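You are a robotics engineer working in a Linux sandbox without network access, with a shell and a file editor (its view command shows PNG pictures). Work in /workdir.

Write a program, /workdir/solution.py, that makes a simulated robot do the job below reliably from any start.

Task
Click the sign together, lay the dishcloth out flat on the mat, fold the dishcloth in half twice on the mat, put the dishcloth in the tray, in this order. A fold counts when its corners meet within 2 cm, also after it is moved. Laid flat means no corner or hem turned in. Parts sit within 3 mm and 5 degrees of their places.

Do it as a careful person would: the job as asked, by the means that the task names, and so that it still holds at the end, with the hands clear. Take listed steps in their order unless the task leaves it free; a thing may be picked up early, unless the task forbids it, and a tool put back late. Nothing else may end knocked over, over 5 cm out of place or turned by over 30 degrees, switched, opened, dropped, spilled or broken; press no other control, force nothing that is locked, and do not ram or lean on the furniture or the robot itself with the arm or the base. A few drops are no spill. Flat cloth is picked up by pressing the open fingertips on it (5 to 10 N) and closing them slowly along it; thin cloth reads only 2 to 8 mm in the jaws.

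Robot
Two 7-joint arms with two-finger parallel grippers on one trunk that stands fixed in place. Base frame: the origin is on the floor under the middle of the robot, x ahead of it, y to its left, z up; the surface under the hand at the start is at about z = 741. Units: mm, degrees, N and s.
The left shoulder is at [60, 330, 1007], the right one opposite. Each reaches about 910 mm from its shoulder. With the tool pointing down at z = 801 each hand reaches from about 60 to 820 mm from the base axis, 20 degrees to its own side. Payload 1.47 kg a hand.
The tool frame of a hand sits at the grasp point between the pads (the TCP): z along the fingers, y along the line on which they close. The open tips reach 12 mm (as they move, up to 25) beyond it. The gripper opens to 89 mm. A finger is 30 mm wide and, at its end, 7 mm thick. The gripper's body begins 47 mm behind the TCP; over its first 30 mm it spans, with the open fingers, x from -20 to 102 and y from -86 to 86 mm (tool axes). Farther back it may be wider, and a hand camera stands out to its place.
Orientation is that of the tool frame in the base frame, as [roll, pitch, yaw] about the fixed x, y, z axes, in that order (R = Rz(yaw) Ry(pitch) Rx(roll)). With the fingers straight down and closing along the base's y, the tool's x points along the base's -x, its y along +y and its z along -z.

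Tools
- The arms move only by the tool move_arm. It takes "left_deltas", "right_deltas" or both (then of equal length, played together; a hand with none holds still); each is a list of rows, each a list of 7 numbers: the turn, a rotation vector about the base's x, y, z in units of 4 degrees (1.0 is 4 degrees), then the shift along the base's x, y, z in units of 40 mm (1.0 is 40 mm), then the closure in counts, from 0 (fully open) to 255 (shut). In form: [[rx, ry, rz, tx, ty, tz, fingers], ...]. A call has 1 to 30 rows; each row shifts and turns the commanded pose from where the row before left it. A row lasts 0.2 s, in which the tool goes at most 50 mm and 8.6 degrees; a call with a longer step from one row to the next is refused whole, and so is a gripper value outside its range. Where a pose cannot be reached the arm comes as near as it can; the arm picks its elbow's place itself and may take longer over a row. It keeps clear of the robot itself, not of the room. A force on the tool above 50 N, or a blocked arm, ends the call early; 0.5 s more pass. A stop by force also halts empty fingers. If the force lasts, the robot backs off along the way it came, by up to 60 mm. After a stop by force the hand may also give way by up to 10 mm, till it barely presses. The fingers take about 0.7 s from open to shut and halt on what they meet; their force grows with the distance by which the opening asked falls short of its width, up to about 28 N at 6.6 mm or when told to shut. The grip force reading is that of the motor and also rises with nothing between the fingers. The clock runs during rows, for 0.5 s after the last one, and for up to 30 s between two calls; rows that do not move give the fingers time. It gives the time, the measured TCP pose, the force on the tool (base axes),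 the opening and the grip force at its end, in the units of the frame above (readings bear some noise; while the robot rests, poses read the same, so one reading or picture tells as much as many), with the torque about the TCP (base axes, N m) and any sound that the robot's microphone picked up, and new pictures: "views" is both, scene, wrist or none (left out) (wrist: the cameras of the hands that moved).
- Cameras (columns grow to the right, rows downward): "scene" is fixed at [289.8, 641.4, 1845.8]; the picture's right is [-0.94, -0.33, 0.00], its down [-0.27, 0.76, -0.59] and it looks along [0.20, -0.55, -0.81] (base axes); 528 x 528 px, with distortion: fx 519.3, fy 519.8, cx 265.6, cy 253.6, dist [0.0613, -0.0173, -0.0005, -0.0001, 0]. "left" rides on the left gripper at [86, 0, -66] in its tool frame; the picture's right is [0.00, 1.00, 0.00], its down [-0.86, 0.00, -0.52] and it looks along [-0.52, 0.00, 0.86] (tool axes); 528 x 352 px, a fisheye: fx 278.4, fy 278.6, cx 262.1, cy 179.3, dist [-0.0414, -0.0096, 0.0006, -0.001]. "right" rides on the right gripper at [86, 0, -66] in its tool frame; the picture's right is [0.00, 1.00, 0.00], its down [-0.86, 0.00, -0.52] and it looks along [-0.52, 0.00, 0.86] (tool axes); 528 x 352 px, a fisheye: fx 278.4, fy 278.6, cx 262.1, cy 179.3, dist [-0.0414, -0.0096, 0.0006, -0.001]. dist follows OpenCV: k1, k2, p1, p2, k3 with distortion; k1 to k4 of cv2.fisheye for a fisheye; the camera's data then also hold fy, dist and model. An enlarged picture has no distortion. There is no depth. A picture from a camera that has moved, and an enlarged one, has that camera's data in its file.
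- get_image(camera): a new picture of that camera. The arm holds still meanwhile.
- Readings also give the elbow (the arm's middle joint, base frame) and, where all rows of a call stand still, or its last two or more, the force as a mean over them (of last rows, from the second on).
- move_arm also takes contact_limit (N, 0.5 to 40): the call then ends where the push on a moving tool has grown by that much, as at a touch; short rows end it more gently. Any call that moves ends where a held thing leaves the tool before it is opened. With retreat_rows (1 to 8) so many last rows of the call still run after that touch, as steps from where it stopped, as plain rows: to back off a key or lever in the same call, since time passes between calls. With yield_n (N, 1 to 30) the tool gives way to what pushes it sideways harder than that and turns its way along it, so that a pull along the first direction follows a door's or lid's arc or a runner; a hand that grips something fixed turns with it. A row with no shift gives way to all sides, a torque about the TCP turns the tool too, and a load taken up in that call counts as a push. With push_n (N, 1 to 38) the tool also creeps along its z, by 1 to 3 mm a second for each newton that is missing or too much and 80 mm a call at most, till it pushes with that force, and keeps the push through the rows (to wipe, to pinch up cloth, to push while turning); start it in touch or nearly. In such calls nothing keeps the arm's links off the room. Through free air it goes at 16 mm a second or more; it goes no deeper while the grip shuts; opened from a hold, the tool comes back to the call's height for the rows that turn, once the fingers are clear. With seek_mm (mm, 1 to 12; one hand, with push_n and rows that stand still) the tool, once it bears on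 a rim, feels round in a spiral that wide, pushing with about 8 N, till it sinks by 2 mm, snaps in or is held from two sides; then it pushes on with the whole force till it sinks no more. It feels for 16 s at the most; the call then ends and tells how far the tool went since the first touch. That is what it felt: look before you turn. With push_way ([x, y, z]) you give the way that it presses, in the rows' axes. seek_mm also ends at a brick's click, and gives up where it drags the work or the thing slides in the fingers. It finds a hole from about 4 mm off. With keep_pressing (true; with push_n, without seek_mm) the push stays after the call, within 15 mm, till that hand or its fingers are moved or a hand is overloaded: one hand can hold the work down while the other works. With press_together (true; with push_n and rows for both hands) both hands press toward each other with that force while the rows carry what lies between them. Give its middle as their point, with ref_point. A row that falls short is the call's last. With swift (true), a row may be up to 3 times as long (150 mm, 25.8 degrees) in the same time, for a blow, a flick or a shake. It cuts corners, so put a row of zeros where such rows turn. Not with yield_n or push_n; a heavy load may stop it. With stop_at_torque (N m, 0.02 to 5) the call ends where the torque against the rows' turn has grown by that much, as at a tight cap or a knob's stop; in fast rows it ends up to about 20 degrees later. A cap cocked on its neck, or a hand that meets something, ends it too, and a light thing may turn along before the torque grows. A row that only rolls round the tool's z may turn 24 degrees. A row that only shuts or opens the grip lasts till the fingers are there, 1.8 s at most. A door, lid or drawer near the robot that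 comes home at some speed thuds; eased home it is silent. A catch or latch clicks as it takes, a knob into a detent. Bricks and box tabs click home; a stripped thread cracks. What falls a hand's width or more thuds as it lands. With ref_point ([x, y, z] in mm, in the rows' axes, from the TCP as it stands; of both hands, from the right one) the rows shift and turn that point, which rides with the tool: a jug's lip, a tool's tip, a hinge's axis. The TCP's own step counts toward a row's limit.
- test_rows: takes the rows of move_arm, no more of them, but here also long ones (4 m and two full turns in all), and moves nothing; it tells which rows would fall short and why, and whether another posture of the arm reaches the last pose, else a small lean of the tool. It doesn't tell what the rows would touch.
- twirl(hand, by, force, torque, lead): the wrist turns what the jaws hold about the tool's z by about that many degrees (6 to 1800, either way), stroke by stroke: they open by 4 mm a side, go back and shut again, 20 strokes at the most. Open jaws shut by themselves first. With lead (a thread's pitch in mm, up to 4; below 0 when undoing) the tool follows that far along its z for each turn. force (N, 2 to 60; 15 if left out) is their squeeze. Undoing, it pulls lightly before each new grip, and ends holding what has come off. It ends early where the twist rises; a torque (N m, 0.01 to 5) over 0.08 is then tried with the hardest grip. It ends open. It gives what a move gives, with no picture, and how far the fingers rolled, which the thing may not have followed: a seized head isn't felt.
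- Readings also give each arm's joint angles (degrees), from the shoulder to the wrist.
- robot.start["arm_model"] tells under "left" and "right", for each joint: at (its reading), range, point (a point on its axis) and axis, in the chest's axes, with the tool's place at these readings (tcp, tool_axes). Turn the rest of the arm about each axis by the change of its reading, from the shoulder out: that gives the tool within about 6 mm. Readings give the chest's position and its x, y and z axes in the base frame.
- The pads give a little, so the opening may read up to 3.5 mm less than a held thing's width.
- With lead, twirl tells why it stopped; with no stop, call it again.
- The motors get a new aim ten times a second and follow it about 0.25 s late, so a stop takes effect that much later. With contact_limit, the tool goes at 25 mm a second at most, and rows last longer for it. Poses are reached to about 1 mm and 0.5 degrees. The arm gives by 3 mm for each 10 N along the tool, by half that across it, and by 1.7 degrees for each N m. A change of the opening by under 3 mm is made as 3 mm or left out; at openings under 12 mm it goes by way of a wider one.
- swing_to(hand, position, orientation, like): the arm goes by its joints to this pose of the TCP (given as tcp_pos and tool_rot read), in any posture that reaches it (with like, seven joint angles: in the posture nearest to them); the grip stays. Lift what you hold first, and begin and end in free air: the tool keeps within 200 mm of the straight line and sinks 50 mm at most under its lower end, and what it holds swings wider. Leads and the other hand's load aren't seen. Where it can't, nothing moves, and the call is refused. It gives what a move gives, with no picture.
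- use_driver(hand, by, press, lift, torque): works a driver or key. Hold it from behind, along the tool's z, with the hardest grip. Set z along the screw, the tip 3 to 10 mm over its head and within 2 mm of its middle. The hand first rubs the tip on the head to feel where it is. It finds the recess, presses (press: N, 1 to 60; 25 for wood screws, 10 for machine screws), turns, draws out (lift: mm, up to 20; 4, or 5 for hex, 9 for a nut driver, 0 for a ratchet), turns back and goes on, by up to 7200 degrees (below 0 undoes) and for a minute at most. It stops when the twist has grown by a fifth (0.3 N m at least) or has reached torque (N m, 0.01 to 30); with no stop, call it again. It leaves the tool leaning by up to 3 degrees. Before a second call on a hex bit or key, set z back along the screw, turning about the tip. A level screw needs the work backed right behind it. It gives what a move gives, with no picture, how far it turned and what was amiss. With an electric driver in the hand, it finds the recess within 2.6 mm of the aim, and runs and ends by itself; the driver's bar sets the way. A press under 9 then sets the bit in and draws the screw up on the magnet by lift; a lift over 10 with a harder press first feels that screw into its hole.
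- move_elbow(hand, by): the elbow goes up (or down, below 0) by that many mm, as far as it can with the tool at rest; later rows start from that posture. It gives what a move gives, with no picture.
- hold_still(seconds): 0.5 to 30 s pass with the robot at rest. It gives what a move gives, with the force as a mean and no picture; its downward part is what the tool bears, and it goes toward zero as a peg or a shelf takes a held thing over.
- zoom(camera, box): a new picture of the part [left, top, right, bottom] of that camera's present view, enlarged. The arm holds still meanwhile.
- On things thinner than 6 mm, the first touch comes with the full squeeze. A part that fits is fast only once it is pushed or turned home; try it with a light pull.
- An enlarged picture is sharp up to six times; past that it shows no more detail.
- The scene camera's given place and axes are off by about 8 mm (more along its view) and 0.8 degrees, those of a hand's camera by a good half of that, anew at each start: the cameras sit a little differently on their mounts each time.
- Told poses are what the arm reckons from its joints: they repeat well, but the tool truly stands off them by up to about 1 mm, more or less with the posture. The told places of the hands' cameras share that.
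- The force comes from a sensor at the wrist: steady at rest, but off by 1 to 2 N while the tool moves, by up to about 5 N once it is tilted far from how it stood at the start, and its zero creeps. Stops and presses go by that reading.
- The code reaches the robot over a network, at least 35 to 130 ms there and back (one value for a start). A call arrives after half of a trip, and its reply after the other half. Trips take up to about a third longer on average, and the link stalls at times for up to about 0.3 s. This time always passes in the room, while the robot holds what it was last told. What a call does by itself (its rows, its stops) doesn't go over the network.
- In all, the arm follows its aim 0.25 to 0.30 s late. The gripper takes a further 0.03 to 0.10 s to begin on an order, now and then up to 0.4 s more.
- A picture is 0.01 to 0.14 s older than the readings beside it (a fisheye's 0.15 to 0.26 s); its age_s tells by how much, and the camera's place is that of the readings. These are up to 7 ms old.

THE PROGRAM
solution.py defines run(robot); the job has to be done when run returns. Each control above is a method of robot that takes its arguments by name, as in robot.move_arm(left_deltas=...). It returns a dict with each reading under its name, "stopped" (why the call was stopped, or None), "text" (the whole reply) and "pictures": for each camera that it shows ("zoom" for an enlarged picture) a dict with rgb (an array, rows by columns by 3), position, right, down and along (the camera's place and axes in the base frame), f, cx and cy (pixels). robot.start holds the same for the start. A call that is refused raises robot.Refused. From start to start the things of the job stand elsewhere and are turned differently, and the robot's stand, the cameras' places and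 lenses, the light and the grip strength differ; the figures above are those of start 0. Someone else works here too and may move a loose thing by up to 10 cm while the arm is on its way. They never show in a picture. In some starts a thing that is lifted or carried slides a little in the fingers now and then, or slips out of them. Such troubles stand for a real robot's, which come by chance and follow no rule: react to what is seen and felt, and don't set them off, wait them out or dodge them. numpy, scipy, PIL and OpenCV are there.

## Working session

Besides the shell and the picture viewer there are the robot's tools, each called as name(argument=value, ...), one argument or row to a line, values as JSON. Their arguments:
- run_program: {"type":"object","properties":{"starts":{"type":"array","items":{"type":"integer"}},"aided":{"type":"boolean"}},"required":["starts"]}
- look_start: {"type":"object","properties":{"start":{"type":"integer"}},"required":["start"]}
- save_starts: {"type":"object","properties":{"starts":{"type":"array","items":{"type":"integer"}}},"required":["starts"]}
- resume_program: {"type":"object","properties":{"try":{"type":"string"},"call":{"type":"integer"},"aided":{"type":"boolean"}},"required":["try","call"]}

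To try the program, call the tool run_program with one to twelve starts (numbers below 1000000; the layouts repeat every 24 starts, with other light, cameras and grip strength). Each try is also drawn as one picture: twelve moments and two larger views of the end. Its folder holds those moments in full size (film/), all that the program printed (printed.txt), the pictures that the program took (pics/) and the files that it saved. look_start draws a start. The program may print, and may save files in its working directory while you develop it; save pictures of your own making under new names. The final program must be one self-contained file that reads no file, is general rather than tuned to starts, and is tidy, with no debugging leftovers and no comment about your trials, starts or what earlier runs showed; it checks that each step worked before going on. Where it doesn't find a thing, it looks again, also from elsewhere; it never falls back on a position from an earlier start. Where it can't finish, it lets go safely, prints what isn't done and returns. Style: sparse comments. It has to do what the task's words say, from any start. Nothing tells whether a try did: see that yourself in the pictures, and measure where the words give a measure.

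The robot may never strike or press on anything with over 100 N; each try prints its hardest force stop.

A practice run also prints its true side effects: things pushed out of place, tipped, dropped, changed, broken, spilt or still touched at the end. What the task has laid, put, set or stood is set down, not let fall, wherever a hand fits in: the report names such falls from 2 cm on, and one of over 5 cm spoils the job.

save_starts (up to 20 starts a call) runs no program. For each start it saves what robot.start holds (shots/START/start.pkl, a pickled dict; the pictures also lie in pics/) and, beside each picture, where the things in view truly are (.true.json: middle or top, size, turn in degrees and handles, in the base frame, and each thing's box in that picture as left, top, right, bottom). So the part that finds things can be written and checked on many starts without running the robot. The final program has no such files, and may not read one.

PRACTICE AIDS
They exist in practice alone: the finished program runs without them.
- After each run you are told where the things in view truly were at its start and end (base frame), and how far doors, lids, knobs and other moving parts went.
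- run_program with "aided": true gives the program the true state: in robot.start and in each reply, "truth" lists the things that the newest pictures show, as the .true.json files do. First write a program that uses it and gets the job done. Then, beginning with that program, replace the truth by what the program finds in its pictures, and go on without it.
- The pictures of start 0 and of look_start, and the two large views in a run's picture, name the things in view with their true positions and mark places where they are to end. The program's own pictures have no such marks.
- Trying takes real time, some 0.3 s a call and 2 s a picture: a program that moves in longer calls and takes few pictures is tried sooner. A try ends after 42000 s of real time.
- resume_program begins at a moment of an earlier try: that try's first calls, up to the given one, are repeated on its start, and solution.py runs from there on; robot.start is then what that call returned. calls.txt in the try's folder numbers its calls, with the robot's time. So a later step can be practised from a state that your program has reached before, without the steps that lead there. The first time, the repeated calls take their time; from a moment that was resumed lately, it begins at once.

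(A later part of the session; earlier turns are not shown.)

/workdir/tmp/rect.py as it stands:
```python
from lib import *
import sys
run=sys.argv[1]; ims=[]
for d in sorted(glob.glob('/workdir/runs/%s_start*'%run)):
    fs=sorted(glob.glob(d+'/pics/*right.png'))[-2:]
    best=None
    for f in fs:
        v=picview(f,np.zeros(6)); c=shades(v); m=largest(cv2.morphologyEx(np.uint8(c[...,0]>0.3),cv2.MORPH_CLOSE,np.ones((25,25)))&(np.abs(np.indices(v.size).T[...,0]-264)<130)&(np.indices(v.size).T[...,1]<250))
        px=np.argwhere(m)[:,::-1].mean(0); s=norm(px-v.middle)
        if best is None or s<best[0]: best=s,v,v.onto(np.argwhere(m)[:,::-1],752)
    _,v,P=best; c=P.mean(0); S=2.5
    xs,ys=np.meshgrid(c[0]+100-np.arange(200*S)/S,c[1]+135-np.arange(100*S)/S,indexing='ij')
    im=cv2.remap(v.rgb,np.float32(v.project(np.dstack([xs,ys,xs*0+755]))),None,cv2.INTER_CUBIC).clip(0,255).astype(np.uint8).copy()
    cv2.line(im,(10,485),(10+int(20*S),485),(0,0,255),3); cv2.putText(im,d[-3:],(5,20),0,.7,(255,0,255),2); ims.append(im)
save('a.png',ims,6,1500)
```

run_program(
  starts=[297,298,299,300,301,302,303,304,305,306,307,308],
)

```text
start 297: the program ran to its end; ended at 959 s after 599 calls; force stops 0; side effects: none; picture: runs/213_start297/film.png
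truly, at the start (base frame, mm): card frame middle [617.0, -348.0, 769.0], turned 26.0 degrees; offer card middle [626.0, 85.0, 778.0], turned -78.0 degrees; header clip middle [719.0, 137.0, 755.0], turned -104.0 degrees; sign post middle [661.0, -264.0, 749.0], turned -124.0 degrees; sign post middle [740.0, -372.0, 749.0], turned -28.0 degrees; dishcloth middle [470.0, 277.0, 741.0], its own corners [[259.0, 416.0, 741.0], [270.0, 134.0, 741.0], [672.0, 145.0, 741.0], [661.0, 426.0, 741.0]], 100% lying open; mat top [440.0, -150.0, 741.0], turned -90.0 degrees; show tray top [560.0, -562.0, 744.0], turned -90.0 degrees; card block middle [625.0, 85.0, 750.0], turned -78.0 degrees; sign foot middle [665.0, -50.0, 752.0], turned -90.0 degrees; tray middle [560.0, -562.0, 771.0], turned -90.0 degrees
truly, at the end (base frame, mm): card frame middle [665.0, -51.0, 842.0], turned 90.0 degrees; offer card middle [665.0, -50.0, 860.0], turned -90.0 degrees; header clip middle [665.0, -49.0, 895.0], turned 90.0 degrees; sign post middle [665.0, -18.0, 790.0], turned -142.0 degrees; sign post middle [665.0, -82.0, 790.0], turned -135.0 degrees; dishcloth middle [441.0, -138.0, 742.0], its own corners [[298.0, -347.0, 742.0], [538.0, -296.0, 742.0], [577.0, 56.0, 742.0], [298.0, 53.0, 742.0]], 100% lying open; mat top [440.0, -150.0, 741.0], turned -90.0 degrees; show tray top [560.0, -562.0, 744.0], turned -90.0 degrees; tray middle [560.0, -562.0, 771.0], turned -90.0 degrees
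Trying again: the frame is not seen in the fingers.
Stopped: the cloth could not be laid out on the mat.
Not done: laying the cloth out; folding the cloth; putting the cloth in the tray.

start 298: the program ran to its end; ended at 847 s after 523 calls; force stops 0; side effects: none; picture: runs/213_start298/film.png
truly, at the start (base frame, mm): card frame middle [700.0, -240.0, 768.0], turned -79.0 degrees; offer card middle [743.0, 162.0, 778.0], turned -100.0 degrees; header clip middle [721.0, 269.0, 755.0], turned -3.0 degrees; sign post middle [676.0, -98.0, 750.0], turned -20.0 degrees; sign post middle [767.0, -70.0, 749.0], turned 109.0 degrees; dishcloth middle [461.0, 312.0, 740.0], its own corners [[267.0, 431.0, 698.0], [274.0, 153.0, 736.0], [673.0, 198.0, 741.0], [637.0, 477.0, 741.0]], 100% lying open; mat top [490.0, -50.0, 741.0], turned -90.0 degrees; show tray top [592.0, -472.0, 744.0], turned -91.0 degrees; tray middle [592.0, -472.0, 771.0], turned -91.0 degrees
truly, at the end (base frame, mm): card frame middle [715.0, 50.0, 842.0], turned 90.0 degrees; offer card middle [714.0, 50.0, 860.0], turned -90.0 degrees; header clip middle [714.0, 50.0, 895.0], turned -89.0 degrees; sign post middle [715.0, 18.0, 790.0], turned 158.0 degrees; sign post middle [715.0, 82.0, 790.0], turned 169.0 degrees; dishcloth middle [512.0, -473.0, 750.0], its own corners [[573.0, -380.0, 757.0], [567.0, -376.0, 748.0], [572.0, -368.0, 746.0], [575.0, -373.0, 745.0]], 27% lying open; mat top [490.0, -50.0, 741.0], turned -90.0 degrees; show tray top [592.0, -472.0, 744.0], turned -91.0 degrees; tray middle [592.0, -472.0, 771.0], turned -91.0 degrees
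Trying again: the post has been moved.
Done.

start 299: the program ran to its end; ended at 798 s after 484 calls; force stops 0; side effects: none; picture: runs/213_start299/film.png
truly, at the start (base frame, mm): card frame middle [715.0, -44.0, 768.0], turned 104.0 degrees; offer card middle [625.0, 317.0, 778.0], turned -119.0 degrees; header clip middle [758.0, 407.0, 755.0], turned -20.0 degrees; sign post middle [694.0, -169.0, 749.0], turned -71.0 degrees; sign post middle [615.0, 53.0, 750.0], turned -17.0 degrees; dishcloth middle [400.0, 460.0, 739.0], its own corners [[233.0, 651.0, 740.0], [225.0, 379.0, 673.0], [556.0, 276.0, 742.0], [623.0, 549.0, 741.0]], 99% lying open; mat top [440.0, 50.0, 741.0], turned -90.0 degrees; show tray top [565.0, -367.0, 744.0], turned -94.0 degrees; card block middle [623.0, 318.0, 750.0], turned -119.0 degrees; tray middle [565.0, -367.0, 771.0], turned -94.0 degrees; sign foot middle [665.0, 150.0, 752.0], turned -90.0 degrees
truly, at the end (base frame, mm): card frame middle [665.0, 150.0, 842.0], turned 90.0 degrees; offer card middle [665.0, 151.0, 860.0], turned 90.0 degrees; header clip middle [666.0, 151.0, 895.0], turned -90.0 degrees; sign post middle [665.0, 182.0, 790.0], turned -129.0 degrees; sign post middle [665.0, 118.0, 790.0], turned -154.0 degrees; dishcloth middle [490.0, -369.0, 750.0], its own corners [[546.0, -271.0, 758.0], [540.0, -266.0, 748.0], [540.0, -265.0, 746.0], [542.0, -268.0, 745.0]], 26% lying open; mat top [440.0, 50.0, 741.0], turned -90.0 degrees; show tray top [565.0, -367.0, 744.0], turned -94.0 degrees; tray middle [565.0, -367.0, 771.0], turned -94.0 degrees
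Done.

start 300: the program ran to its end; ended at 872 s after 540 calls; force stops 0; side effects: none; picture: runs/213_start300/film.png
truly, at the start (base frame, mm): card frame middle [670.0, -179.0, 768.0], turned 164.0 degrees; offer card middle [667.0, 197.0, 778.0], turned -78.0 degrees; header clip middle [578.0, 326.0, 755.0], turned 92.0 degrees; sign post middle [657.0, -271.0, 749.0], turned -3.0 degrees; sign post middle [686.0, -101.0, 749.0], turned -130.0 degrees; dishcloth middle [389.0, 295.0, 738.0], its own corners [[229.0, 465.0, 707.0], [228.0, 188.0, 672.0], [565.0, 133.0, 742.0], [595.0, 389.0, 745.0]], 91% lying open; mat top [440.0, -50.0, 741.0], turned -90.0 degrees; show tray top [509.0, -455.0, 744.0], turned -94.0 degrees; tray middle [509.0, -455.0, 771.0], turned -94.0 degrees; card block middle [665.0, 196.0, 750.0], turned -78.0 degrees; sign foot middle [665.0, 50.0, 752.0], turned -90.0 degrees
truly, at the end (base frame, mm): card frame middle [665.0, 50.0, 842.0], turned -90.0 degrees; offer card middle [665.0, 50.0, 860.0], turned -90.0 degrees; header clip middle [666.0, 50.0, 895.0], turned 90.0 degrees; sign post middle [665.0, 18.0, 790.0], turned -142.0 degrees; sign post middle [665.0, 82.0, 790.0], turned -150.0 degrees; dishcloth middle [441.0, -445.0, 750.0], its own corners [[518.0, -357.0, 757.0], [509.0, -347.0, 753.0], [502.0, -349.0, 747.0], [505.0, -358.0, 745.0]], 26% lying open; mat top [440.0, -50.0, 741.0], turned -90.0 degrees; show tray top [509.0, -455.0, 744.0], turned -94.0 degrees; tray middle [509.0, -455.0, 771.0], turned -94.0 degrees
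Done.

start 301: the program ran to its end; ended at 1100 s after 707 calls; force stops 0; side effects: none; picture: runs/213_start301/film.png
truly, at the start (base frame, mm): card frame middle [709.0, -202.0, 768.0], turned -128.0 degrees; offer card middle [615.0, 223.0, 778.0], turned -64.0 degrees; header clip middle [547.0, 405.0, 755.0], turned 57.0 degrees; sign post middle [599.0, -66.0, 775.0], turned -109.0 degrees; sign post middle [591.0, -142.0, 749.0], turned -141.0 degrees; dishcloth middle [373.0, 349.0, 742.0], its own corners [[222.0, 549.0, 741.0], [165.0, 282.0, 697.0], [521.0, 160.0, 742.0], [585.0, 426.0, 751.0]], 100% lying open; mat top [390.0, -50.0, 741.0], turned -90.0 degrees; show tray top [501.0, -437.0, 744.0], turned -84.0 degrees; tray middle [501.0, -437.0, 771.0], turned -84.0 degrees; card block middle [613.0, 223.0, 750.0], turned -64.0 degrees; sign foot middle [615.0, 50.0, 752.0], turned -90.0 degrees; stock carton middle [820.0, -570.0, 795.0], turned -90.0 degrees; leaflet middle [774.0, 87.0, 873.0], turned -91.0 degrees
truly, at the end (base frame, mm): card frame middle [619.0, 51.0, 842.0], turned -87.0 degrees; offer card middle [619.0, 51.0, 860.0], turned -87.0 degrees; header clip middle [620.0, 52.0, 895.0], turned -87.0 degrees; sign post middle [621.0, 19.0, 790.0], turned -121.0 degrees; sign post middle [617.0, 83.0, 790.0], turned 153.0 degrees; dishcloth middle [439.0, -452.0, 750.0], its own corners [[483.0, -341.0, 754.0], [483.0, -346.0, 749.0], [485.0, -346.0, 747.0], [491.0, -355.0, 745.0]], 27% lying open; mat top [390.0, -50.0, 741.0], turned -90.0 degrees; show tray top [501.0, -437.0, 744.0], turned -84.0 degrees; tray middle [501.0, -437.0, 771.0], turned -84.0 degrees
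Trying again: the post does not go in.
Done.

start 302: the program ran to its end; ended at 1022 s after 636 calls; force stops 0; side effects: none; picture: runs/213_start302/film.png
truly, at the start (base frame, mm): card frame middle [751.0, -263.0, 768.0], turned -141.0 degrees; offer card middle [763.0, 161.0, 778.0], turned -71.0 degrees; header clip middle [779.0, 326.0, 755.0], turned -79.0 degrees; sign post middle [690.0, 205.0, 749.0], turned -34.0 degrees; sign post middle [721.0, -60.0, 749.0], turned 54.0 degrees; dishcloth middle [510.0, 308.0, 739.0], its own corners [[378.0, 523.0, 741.0], [322.0, 264.0, 675.0], [637.0, 106.0, 742.0], [742.0, 358.0, 741.0]], 100% lying open; mat top [540.0, -50.0, 741.0], turned -90.0 degrees; show tray top [629.0, -493.0, 744.0], turned -84.0 degrees; card block middle [761.0, 160.0, 750.0], turned -71.0 degrees
truly, at the end (base frame, mm): card frame middle [765.0, 49.0, 842.0], turned 90.0 degrees; offer card middle [764.0, 49.0, 860.0], turned -90.0 degrees; header clip middle [764.0, 50.0, 895.0], turned -90.0 degrees; sign post middle [765.0, 17.0, 790.0], turned 159.0 degrees; sign post middle [765.0, 81.0, 790.0], turned -140.0 degrees; dishcloth middle [553.0, -502.0, 750.0], its own corners [[605.0, -403.0, 760.0], [593.0, -393.0, 748.0], [599.0, -393.0, 746.0], [602.0, -399.0, 745.0]], 27% lying open; mat top [540.0, -50.0, 741.0], turned -90.0 degrees; show tray top [629.0, -493.0, 744.0], turned -84.0 degrees; tray middle [629.0, -493.0, 771.0], turned -84.0 degrees
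Done.

start 303: the program ran to its end; ended at 850 s after 522 calls; force stops 0; side effects: none; picture: runs/213_start303/film.png
truly, at the start (base frame, mm): card frame middle [660.0, -177.0, 768.0], turned -77.0 degrees; offer card middle [705.0, 235.0, 778.0], turned -63.0 degrees; header clip middle [572.0, 276.0, 756.0], turned 87.0 degrees; sign post middle [616.0, 240.0, 749.0], turned 106.0 degrees; sign post middle [681.0, -8.0, 749.0], turned -111.0 degrees; dishcloth middle [481.0, 402.0, 741.0], its own corners [[234.0, 454.0, 741.0], [347.0, 196.0, 742.0], [717.0, 353.0, 741.0], [604.0, 610.0, 741.0]], 100% lying open; mat top [440.0, 0.0, 741.0], turned -90.0 degrees; show tray top [496.0, -449.0, 744.0], turned -103.0 degrees
truly, at the end (base frame, mm): card frame middle [664.0, 100.0, 842.0], turned -90.0 degrees; offer card middle [665.0, 101.0, 860.0], turned -90.0 degrees; header clip middle [666.0, 100.0, 895.0], turned 89.0 degrees; sign post middle [664.0, 68.0, 790.0], turned 170.0 degrees; sign post middle [665.0, 132.0, 790.0], turned 160.0 degrees; dishcloth middle [420.0, -435.0, 751.0], its own corners [[488.0, -342.0, 757.0], [486.0, -343.0, 749.0], [487.0, -340.0, 747.0], [488.0, -345.0, 745.0]], 26% lying open; mat top [440.0, 0.0, 741.0], turned -90.0 degrees; show tray top [496.0, -449.0, 744.0], turned -103.0 degrees; tray middle [496.0, -449.0, 771.0], turned -103.0 degrees
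Trying again: the clip has been moved.
Done.

start 304: the program ran to its end; ended at 1225 s after 779 calls; force stops 0; side effects: none; picture: runs/213_start304/film.png
truly, at the start (base frame, mm): card frame middle [685.0, -271.0, 768.0], turned 109.0 degrees; offer card middle [735.0, 154.0, 778.0], turned -93.0 degrees; header clip middle [654.0, 177.0, 755.0], turned -109.0 degrees; sign post middle [696.0, -180.0, 749.0], turned 25.0 degrees; sign post middle [771.0, -290.0, 749.0], turned -121.0 degrees; dishcloth middle [474.0, 249.0, 742.0], its own corners [[279.0, 408.0, 740.0], [264.0, 128.0, 729.0], [661.0, 114.0, 754.0], [680.0, 375.0, 741.0]], 100% lying open; mat top [490.0, -100.0, 741.0], turned -90.0 degrees; show tray top [609.0, -524.0, 744.0], turned -99.0 degrees; card block middle [734.0, 154.0, 750.0], turned -93.0 degrees; sign foot middle [715.0, 0.0, 752.0], turned -90.0 degrees; tray middle [609.0, -524.0, 771.0], turned -99.0 degrees; leaflet middle [901.0, 45.0, 873.0], turned -88.0 degrees
truly, at the end (base frame, mm): card frame middle [715.0, 0.0, 842.0], turned -90.0 degrees; offer card middle [716.0, 1.0, 860.0], turned -90.0 degrees; header clip middle [717.0, 0.0, 895.0], turned -89.0 degrees; sign post middle [715.0, 32.0, 790.0], turned -117.0 degrees; sign post middle [715.0, -32.0, 790.0], turned 151.0 degrees; dishcloth middle [536.0, -512.0, 751.0], its own corners [[592.0, -412.0, 760.0], [590.0, -414.0, 753.0], [595.0, -413.0, 753.0], [597.0, -415.0, 748.0]], 26% lying open; mat top [490.0, -100.0, 741.0], turned -90.0 degrees; show tray top [609.0, -524.0, 744.0], turned -99.0 degrees; tray middle [609.0, -524.0, 771.0], turned -99.0 degrees
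Trying again: the right arm was stopped: stopped (right hand): the held thing left the tool; the commanded pose is now the measured one.
Trying again: the post slipped out of the fingers.
Trying again: the post has been moved.
Trying again: the post has been moved.
Trying again: the post has been moved.
Trying again: the right arm was stopped: stopped (right hand): the held thing left the tool; the commanded pose is now the measured one.
Trying again: the post slipped out of the fingers.
Trying again: the post has been moved.
Trying again: the left arm was stopped: stopped (left hand): the held thing left the tool; the commanded pose is now the measured one.
Trying again: the post slipped out of the fingers.
Trying again: the post has been moved.
Trying again: the post has been moved.
Trying again: the card has been moved.
Done.

start 305: the program ran to its end; ended at 810 s after 505 calls; force stops 0; side effects: none; picture: runs/213_start305/film.png
truly, at the start (base frame, mm): card frame middle [640.0, -146.0, 769.0], turned -168.0 degrees; offer card middle [687.0, 216.0, 778.0], turned -70.0 degrees; header clip middle [717.0, 326.0, 755.0], turned -90.0 degrees; sign post middle [650.0, -49.0, 749.0], turned 162.0 degrees; sign post middle [723.0, -103.0, 749.0], turned -98.0 degrees; dishcloth middle [384.0, 328.0, 736.0], its own corners [[231.0, 485.0, 689.0], [228.0, 206.0, 674.0], [569.0, 178.0, 742.0], [584.0, 459.0, 741.0]], 92% lying open; mat top [440.0, 0.0, 741.0], turned -90.0 degrees; show tray top [495.0, -425.0, 744.0], turned -99.0 degrees; tray middle [495.0, -425.0, 771.0], turned -99.0 degrees; card block middle [686.0, 215.0, 750.0], turned -70.0 degrees; sign foot middle [665.0, 100.0, 752.0], turned -90.0 degrees; stock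 carton middle [870.0, -520.0, 795.0], turned -90.0 degrees
truly, at the end (base frame, mm): card frame middle [665.0, 100.0, 842.0], turned -90.0 degrees; offer card middle [665.0, 101.0, 860.0], turned -90.0 degrees; header clip middle [665.0, 101.0, 895.0], turned -90.0 degrees; sign post middle [665.0, 68.0, 790.0], turned -150.0 degrees; sign post middle [665.0, 132.0, 790.0], turned -152.0 degrees; dishcloth middle [418.0, -415.0, 751.0], its own corners [[486.0, -323.0, 756.0], [486.0, -324.0, 748.0], [486.0, -322.0, 746.0], [487.0, -325.0, 745.0]], 25% lying open; mat top [440.0, 0.0, 741.0], turned -90.0 degrees; show tray top [495.0, -425.0, 744.0], turned -99.0 degrees; tray middle [495.0, -425.0, 771.0], turned -99.0 degrees
Done.

start 306: the program ran to its end; ended at 856 s after 521 calls; force stops 0; side effects: none; picture: runs/213_start306/film.png
truly, at the start (base frame, mm): card frame middle [701.0, 24.0, 768.0], turned 112.0 degrees; offer card middle [765.0, 291.0, 778.0], turned -102.0 degrees; header clip middle [727.0, 407.0, 755.0], turned -135.0 degrees; sign post middle [688.0, 312.0, 749.0], turned -3.0 degrees; sign post middle [674.0, -82.0, 750.0], turned 31.0 degrees; dishcloth middle [455.0, 448.0, 739.0], its own corners [[269.0, 574.0, 696.0], [268.0, 294.0, 726.0], [664.0, 328.0, 741.0], [637.0, 608.0, 741.0]], 100% lying open; mat top [490.0, 50.0, 741.0], turned -90.0 degrees; show tray top [561.0, -386.0, 744.0], turned -88.0 degrees; tray middle [561.0, -386.0, 771.0], turned -88.0 degrees; sign foot middle [715.0, 150.0, 752.0], turned -90.0 degrees; card block middle [763.0, 292.0, 750.0], turned -102.0 degrees
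truly, at the end (base frame, mm): card frame middle [715.0, 150.0, 842.0], turned 89.0 degrees; offer card middle [715.0, 151.0, 860.0], turned 89.0 degrees; header clip middle [716.0, 151.0, 895.0], turned 89.0 degrees; sign post middle [715.0, 118.0, 790.0], turned 28.0 degrees; sign post middle [715.0, 182.0, 790.0], turned 20.0 degrees; dishcloth middle [499.0, -392.0, 751.0], its own corners [[553.0, -293.0, 755.0], [550.0, -292.0, 749.0], [545.0, -284.0, 746.0], [548.0, -288.0, 745.0]], 27% lying open; mat top [490.0, 50.0, 741.0], turned -90.0 degrees; show tray top [561.0, -386.0, 744.0], turned -88.0 degrees; tray middle [561.0, -386.0, 771.0], turned -88.0 degrees
Trying again: the left arm was stopped: stopped (left hand): the held thing left the tool; the commanded pose is now the measured one.
Trying again: the post slipped out of the fingers.
Trying again: the left hand did not arrive: stopped in row 3 (left hand): the held thing left the tool; the commanded pose is now the measured one.
Trying again: the post slipped out of the fingers.
Done.

start 307: the program ran to its end; ended at 843 s after 508 calls; force stops 0; side effects: none; picture: runs/213_start307/film.png
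truly, at the start (base frame, mm): card frame middle [669.0, -75.0, 768.0], turned -85.0 degrees; offer card middle [709.0, 313.0, 778.0], turned -87.0 degrees; header clip middle [718.0, 443.0, 755.0], turned -23.0 degrees; sign post middle [704.0, 47.0, 749.0], turned 46.0 degrees; sign post middle [780.0, -97.0, 749.0], turned -25.0 degrees; dishcloth middle [473.0, 459.0, 740.0], its own corners [[259.0, 562.0, 708.0], [298.0, 286.0, 741.0], [694.0, 361.0, 741.0], [638.0, 637.0, 741.0]], 100% lying open; mat top [490.0, 50.0, 741.0], turned -90.0 degrees; show tray top [551.0, -321.0, 744.0], turned -99.0 degrees; card block middle [707.0, 313.0, 750.0], turned -87.0 degrees; tray middle [551.0, -321.0, 771.0], turned -99.0 degrees; sign foot middle [715.0, 150.0, 752.0], turned -90.0 degrees
truly, at the end (base frame, mm): card frame middle [715.0, 150.0, 842.0], turned -90.0 degrees; offer card middle [715.0, 150.0, 860.0], turned -90.0 degrees; header clip middle [716.0, 151.0, 895.0], turned -90.0 degrees; sign post middle [715.0, 181.0, 790.0], turned 180.0 degrees; sign post middle [714.0, 117.0, 790.0], turned -116.0 degrees; dishcloth middle [475.0, -310.0, 750.0], its own corners [[541.0, -218.0, 757.0], [539.0, -216.0, 749.0], [541.0, -214.0, 747.0], [542.0, -216.0, 745.0]], 26% lying open; mat top [490.0, 50.0, 741.0], turned -90.0 degrees; show tray top [551.0, -321.0, 744.0], turned -99.0 degrees; tray middle [551.0, -321.0, 771.0], turned -99.0 degrees
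Done.

start 308: the program ran to its end; ended at 953 s after 574 calls; force stops 0; side effects: none; picture: runs/213_start308/film.png
truly, at the start (base frame, mm): card frame middle [681.0, -186.0, 768.0], turned -6.0 degrees; offer card middle [641.0, 204.0, 778.0], turned -94.0 degrees; header clip middle [622.0, 384.0, 755.0], turned 91.0 degrees; sign post middle [790.0, -135.0, 749.0], turned 11.0 degrees; sign post middle [662.0, -80.0, 749.0], turned 113.0 degrees; dishcloth middle [410.0, 331.0, 740.0], its own corners [[216.0, 466.0, 708.0], [216.0, 185.0, 727.0], [615.0, 202.0, 741.0], [599.0, 483.0, 741.0]], 100% lying open; mat top [440.0, -50.0, 741.0], turned -90.0 degrees; show tray top [522.0, -482.0, 744.0], turned -93.0 degrees; tray middle [522.0, -482.0, 771.0], turned -93.0 degrees; card block middle [639.0, 204.0, 750.0], turned -94.0 degrees; sign foot middle [665.0, 50.0, 752.0], turned -90.0 degrees
truly, at the end (base frame, mm): card frame middle [665.0, 49.0, 842.0], turned 91.0 degrees; offer card middle [665.0, 48.0, 860.0], turned -89.0 degrees; header clip middle [666.0, 50.0, 895.0], turned -90.0 degrees; sign post middle [665.0, 18.0, 790.0], turned 137.0 degrees; sign post middle [665.0, 82.0, 790.0], turned -149.0 degrees; dishcloth middle [446.0, -480.0, 751.0], its own corners [[499.0, -388.0, 761.0], [497.0, -380.0, 748.0], [504.0, -377.0, 746.0], [506.0, -381.0, 745.0]], 26% lying open; mat top [440.0, -50.0, 741.0], turned -90.0 degrees; show tray top [522.0, -482.0, 744.0], turned -93.0 degrees; tray middle [522.0, -482.0, 771.0], turned -93.0 degrees
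Trying again: the post has been moved.
Done.
```

```bash
cd /workdir; cat tmp/fv.py; cd tmp; python3 rect.py 213
```

```text
import sys,glob,cv2,numpy as np
run,idx,out=sys.argv[1],[int(i) for i in sys.argv[2].split(',')],sys.argv[3]
ims=[]
for d in sorted(glob.glob('/workdir/runs/%s_start*'%run)):
    fs=sorted(f for f in glob.glob(d+'/pics/*.png') if 'zoom' not in f and 'scene' not in f)
    for i in idx:
        im=cv2.imread(fs[i])[:300,64:464]; im=np.uint8(255*(im/255)**.8).copy()
        cv2.putText(im,d.split('start')[-1]+' '+fs[i].split('/')[-1][:-4],(5,18),0,.55,(255,0,255),2); ims.append(im)
while len(ims)%4: ims.append(ims[0]*0)
cv2.imwrite(out,np.vstack([np.hstack(ims[i:i+4]) for i in range(0,len(ims),4)]))
```

```bash
cd /workdir; python3 - <<'E'
import glob,cv2,numpy as np
fs=sorted(f for f in glob.glob('runs/213_start297/pics/*.png') if 'zoom' not in f)[-20:]
ims=[]
for f in fs:
    im=cv2.resize(cv2.imread(f),(396,264)); im=np.uint8(255*(im/255)**.8).copy()
    cv2.putText(im,f.split('/')[-1][:-4],(5,18),0,.55,(255,0,255),2); ims.append(im)
cv2.imwrite('tmp/b.png',np.vstack([np.hstack(ims[i:i+4]) for i in range(0,len(ims),4)]))
E
sed -n 1,135p src/h_cloth.py; sed -n 180,420p src/h_cloth.py
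```

```text
# ---------------------------------------------------------------- seeing the cloth

OPEN, HALF, QUARTER = (400, 282), (400, 141), (200, 141)
CORNERS = np.array([(-1, -1), (1, -1), (1, 1), (-1, 1)])


class Cloth:
    """The cloth's outline as a rectangle of the given size; x runs along it, to the left or away from the robot."""

    def __init__(self, chart, size):
        fabric, ground = chart.layer("cloth", MAT + 1), sum(chart.layer(shade, MAT + 1) for shade in ("mat", "table", "tray"))
        ground = np.minimum(ground, 1)
        mask = largest(grown(grown(grown(fabric > 0.5, 3), -8), 5))
        self.size, self.spots = np.array(size, float), np.c_[chart.grid[mask], np.full(mask.sum(), MAT)]
        self.match, self.p, self.yaw = chart.slab(np.float32(mask) - ground, size, range(-44, 136, 4))
        fall = np.dstack(np.gradient(cv2.GaussianBlur(np.float32(mask), (0, 0), 1.5)))
        rim = mask & ~grown(mask, -CELL) & grown(ground > 0.5, 8)
        self.rim = (chart.grid[rim] - unit(fall[rim] + 1e-9) * CELL / 2 - self.p[:2]) @ self.R[:2, :2]
        self.corners = np.array([self.point(self.corner(signs)) for signs in CORNERS])

    R = property(lambda self: turn(Z, self.yaw))
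    area = property(lambda self: len(self.spots) * CELL ** 2)
    widths = property(lambda self: norm(self.corners[[0, 1]] - self.corners[[3, 2]]))

    @property
    def warp(self):
        """How far the worst corner lies from that of a true rectangle."""
        ideal, seen = (CORNERS * self.size / 2) @ (1, 1j), (self.corners - self.corners.mean(0)) @ (1, 1j, 0)
        return np.abs(seen - ideal * np.exp(1j * np.angle(np.vdot(ideal, seen)))).max()

    def is_neat(self, match=0.88):
        return self.match > match and 0.9 < self.area / self.size.prod() < 1.15

    def point(self, local):
        return at(self.p + self.R[:, :2] @ local, MAT)

    def edge(self, axis, sign, place, reach=40):
        """Where the outline crosses this axis on this side, at a place along the other axis."""
        across, along = self.rim[:, axis], self.rim[:, 1 - axis]
        near = ((np.abs(across - sign * self.size[axis] / 2) < 25) & (np.abs(along - place) < reach)
                & (np.abs(along) < self.size[1 - axis] / 2 - 14))
        if near.sum() < 8:
            return sign * self.size[axis] / 2
        return least_squares(lambda v: v[0] + v[1] * (along[near] - place) - across[near],
                             (np.median(across[near]), 0), loss="soft_l1").x[0]

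    def end(self, sign):
        """The middle of one end of the folded cloth, reckoned from the crease."""
        across = self.edge(1, 1, sign * (self.size[0] / 2 - 35)) - CFG['a']
        return self.point((self.edge(0, sign, across, 25), across))

    def corner(self, signs):
        return np.array([self.edge(axis, signs[axis], signs[1 - axis] * self.size[1 - axis] / 2, 90) for axis in (0, 1)])

    def trace_corners(self, yaw):
        """Takes the outline's own tips for those corners that a rectangle at about this angle misses."""
        tips = self.spots[(self.spots @ turn(Z, yaw)[:, :2] @ CORNERS.T).argmax(0)]
        self.corners = np.where(norm(self.corners - tips)[:, None] < 16, self.corners, tips)

    def twist(self, i, yaw):
        """How far a corner points away from where it would in a flat cloth at this angle; nothing if that is little."""
        around = self.spots[norm(self.spots - self.corners[i]) < 90]
        twist = wrap(bearing(self.corners[i] - around.mean(0)) - bearing(CORNERS[i]) - yaw)
        return twist * (abs(twist) > 12)


def look_down(hand, place):
    """A list with a wide picture of this place from above; it is empty if the hand cannot get there."""
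    spots = hand.eye.vantages(place, (0, hand.outward(place)), (31, 40, 50), (400,), 12)
    hand.grip(89)
    for spot in sorted(spots, key=lambda spot: spot[3] + 10 * spot[1][2, 2] + 4 * abs(spot[1][1, 0]))[:2]:
        with contextlib.suppress(Failed):
            hand.go(*spot[:3])
            return [hand.eye.wide()]
    return []


def bare_chart(rig, views, rightmost=-np.inf):
    if not views:
        raise Failed("no camera can be brought over the cloth")
    chart = Chart(views, np.maximum(rig.low - 12, (-np.inf, rightmost)), rig.high)
    mask_known(rig, chart)
    return chart


def see_cloth(rig, centre, size):
    """Measures the cloth in a picture by each hand."""
    views = []
    for hand in rig.hands:
        hand.other.park()
        views += look_down(hand, centre + Y * hand.sign * size[0] / 5)
    return Cloth(bare_chart(rig, views), size)


# ---------------------------------------------------------------- laying the cloth out

Stance = collections.namedtuple("Stance", "cost hand track posture bodies")


def lead(R):
    """The way back from a touch: straight up, or along the tool if that leans far."""
    return np.where(R[..., 2:, 2] < -0.9, Z, -R[..., 2])


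def stances(hand, tracks, opening, drawbacks=0, marks=7, ignore=(), least=4):
    """Those tracks of poses that the arm can follow, the easiest first."""
    marks = np.linspace(0, len(tracks[0]) - 1, marks).astype(int)
    p, R = (np.array([[track[i][k] for track in tracks] for i in marks]) for k in (0, 1))
    first, worst = hand.chain.postures(p[0] + lead(R[0]) * 60, R[0])
    q, bodies = first, []
    for pose in zip(p, R):
        q, strain = hand.chain.solve(*pose, q, relax=6)
        worst = np.maximum(worst, strain)
        bodies.append(hand.body(q, opening))
    bodies = np.stack(bodies, 1)
    gap = hand.rig.clearance(np.concatenate([hand.body(first, opening)[:, None], bodies], 1), ignore, floor=False).min(1)
    cost = worst + np.maximum(0, 25 - gap) / 3 + drawbacks
    return [Stance(cost[i], hand, tracks[i], first[i], bodies[i]) for i in cost.argsort() if worst[i] < 15 and gap[i] > least]


def easiest(choices):
    if not choices:
        raise Failed("the hand cannot reach the cloth")
    return min(choices, key=lambda stance: stance.cost)


def best_pair(lefts, rights, apart=45):
    """The easiest two stances in which the arms keep apart."""
    for pair in sorted(itertools.product(lefts, rights), key=lambda pair: pair[0].cost + pair[1].cost)[:1500]:
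        a, b = (stance.bodies[:, stance.bodies[0, :, 3] > 10] for stance in pair)
        if (norm(a[:, :, None, :3] - b[:, None, :, :3]) - a[:, :, None, 3] - b[:, None, :, 3]).min() > apart:
            return pair
    raise Failed("the hands cannot reach the cloth")
    hands = approach(chosen, opening)
    press = dict(push_n=6, push_way=DOWN)
    together(hands, [[(None, None, None)] * 5 for _ in hands], **press)
    together(hands, [[(at(p, stance.hand.aim_p[2]), R, None) for p, R in stance.track] for stance in chosen], **press)
    rise(hands, lead(hands[0].aim_R))


def uncover(rig):
    """Draws the cloth back from the parts, as far as it can hang over the table's edge without sliding off."""
    if rig.uncovered:
        return
    cloth = see_cloth(rig, rig.mat[0] + Y * 350, OPEN)
    report(rig, cloth, 'cover')  #dbg
    far = (cloth.corners[1] + cloth.corners[2]) / 2
    pull = min(85, far[0] - rig.low[0] - 250)
    if pull > 20 and abs(cloth.yaw) < 40:
        way = np.linspace(at(cloth.p, cloth.yaw), at(cloth.p - X * pull, cloth.yaw), 8)
        choices = []
        for hand in rig.hands:
            sides = hand.sign * np.array([105, 75, 45])
            alongs = (rig.low[0] + 42 + pull - cloth.p[0] + sides * sin(cloth.yaw)) / cos(cloth.yaw)
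            choices.append(pressings(hand, way, list(zip(alongs, sides, (0, 2, 5)))))
        slide(best_pair(*choices))
    rig.uncovered = True
    for part in rig.parts:
        part.confirmed &= norm(part.p - far) > 220


def draw_up(rig, cloth):
    """Draws a cloth that hangs far over the edge onto the table, as far as there is room; tells whether it did."""
    hem = np.linspace(cloth.point((200, -141)), cloth.point((200, 141)), 20)
    pulls = np.arange(0, 150, 5)
    hems = hem + pulls[:, None, None] * cloth.R[:, 0]
    room = (pulls * np.cumprod(rig.clearance(np.insert(hems, 3, 15, axis=2), floor=False) > 0)).max()
    pull = min(room, rig.mat[0][0] + 150 - hem[0, 0])
    dbg('draw up', room, round(pull))  #dbg
    if pull < 25 or abs(cloth.yaw) > 40:
        return False
    way = np.linspace(at(cloth.p, cloth.yaw), at(cloth.p + cloth.R[:, 0] * pull, cloth.yaw), 10)
    places = np.array([(164, 105, 0), (164, 70, 2), (135, 105, 4), (135, 70, 6)])
    try:
        pair = best_pair(*(pressings(hand, way, places * (1, hand.sign, 1)) for hand in rig.hands))
    except Failed:
        return False
    slide(pair)
    return True


def way_round(cloth, centre, yaw):
    """Poses (x, y, yaw) that swing the cloth round its far corner, which first draws back from what stands behind."""
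    corner = np.array([200, -141, 0])
    start, end = cloth.p + cloth.R @ corner, centre + turn(Z, yaw) @ corner
    way = []
    for t in np.linspace(0, 1, 2 + int((7 * abs(yaw - cloth.yaw) + norm(end - start)) / 18)):
        shares = (min(1, 2.5 * t), t * t, 0) if start[0] > end[0] else (min(1, 2.5 * t), t, 0)
        now = cloth.yaw + (yaw - cloth.yaw) * t
        way.append(at(start + (end - start) * shares - turn(Z, now) @ corner, now))
    return way


def swing_round(rig, cloth, centre, yaw):
    way = way_round(cloth, centre, yaw)
    pair = best_pair(pressings(rig.left, way, [(160, -105, 0), (125, -105, 3), (160, -60, 3), (165, -10, 6)]),
                     pressings(rig.right, way, [(along, -105, along / 15 + 11) for along in range(-135, 70, 20)]))
    dbg('slide', [(float(s.cost.round(1)), fmt((s.track[0][0] - cloth.p) @ cloth.R)) for s in pair])  #dbg
    slide(pair)


def draw_corners(rig, cloth, pairs, shifts, yaw):
    """Shifts two corners at once, each under one hand; the first pair that the hands can reach is taken."""
    ways = []
    for i, (corner, shift) in enumerate(zip(cloth.corners, shifts)):
        now = yaw + cloth.twist(i, yaw)
        begin, end = corner - turn(Z, now)[:, :2] @ CORNERS[i] * 36, corner + turn(Z, yaw)[:, :2] @ (shift - CORNERS[i] * 36)
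        ways.append(np.linspace(at(begin, now), at(end, yaw), max(8, int(norm(shifts).max() / 12))))
    for pair in pairs:
        with contextlib.suppress(Failed):
            chosen = best_pair(*(pressings(hand, ways[i], [(0, 0, 0)]) for hand, i in zip(rig.hands, pair)))
            dbg('draw', pair, fmt(shifts), 'twist', [round(cloth.twist(i, yaw)) for i in range(4)], [float(s.cost.round(1)) for s in chosen])  #dbg
            break
    else:
        raise Failed("the hands cannot reach the cloth's corners")
    slide(chosen)


def square_up(rig, cloth, centre, yaw):
    """Draws the two corners of one long edge to their places, which pulls the rest straight."""
    misses = CORNERS * OPEN / 2 - ((cloth.corners - centre) @ turn(Z, yaw))[:, :2]
    pairs = sorted(((1, 0), (2, 3)), key=lambda pair: -sum(norm(misses[i]) + misses[i, 1] * CORNERS[i, 1] for i in pair))
    draw_corners(rig, cloth, pairs, misses + CORNERS * (2, 0), yaw)


def widen(rig, cloth, yaw):
    """Pulls the narrower end taut, which draws a pleat out."""
    pairs = ((0, 3), (3, 0)) if cloth.widths[0] < cloth.widths[1] else ((1, 2), (2, 1))
    draw_corners(rig, cloth, pairs, CORNERS * (0, (OPEN[1] - cloth.widths.min()) / 2 + 10), yaw)


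def lay_out(rig, place):
    centre, yaw = rig.mat
    hem = centre + np.linspace((-141, -200, 10), (141, -200, 10), 9)
    goal = centre + Y * np.clip(35 - rig.tray.distance(hem).min(), 0, 14)
    cloth = see_cloth(rig, place, OPEN)
    report(rig, cloth, 'open')  #dbg
    if draw_up(rig, cloth):
        cloth = see_cloth(rig, place, OPEN)
        report(rig, cloth, 'open')  #dbg
    for step, warp in enumerate((6, 6, 6, 6, 7, 7, 8, 10, 12, 14)):
        if norm(cloth.spots.mean(0) - goal) > 150 or cloth.is_neat() and abs(cloth.yaw - yaw - 90) > 20:
            swing_round(rig, cloth, goal, yaw + 90)
        else:
            cloth.trace_corners(yaw + 90)
            report(rig, cloth, 'open')  #dbg
            if (np.abs((cloth.corners - centre) @ turn(Z, yaw))[:, :2] < (160, 226)).all() and cloth.warp < warp:
                return cloth
            if step % 2 == 0 and cloth.widths.min() < 270 and cloth.warp < 30:
                widen(rig, cloth, yaw + 90)
            else:
                square_up(rig, cloth, goal, yaw + 90)
        cloth = see_cloth(rig, centre, OPEN)
    raise Hopeless("the cloth could not be laid out on the mat")
```

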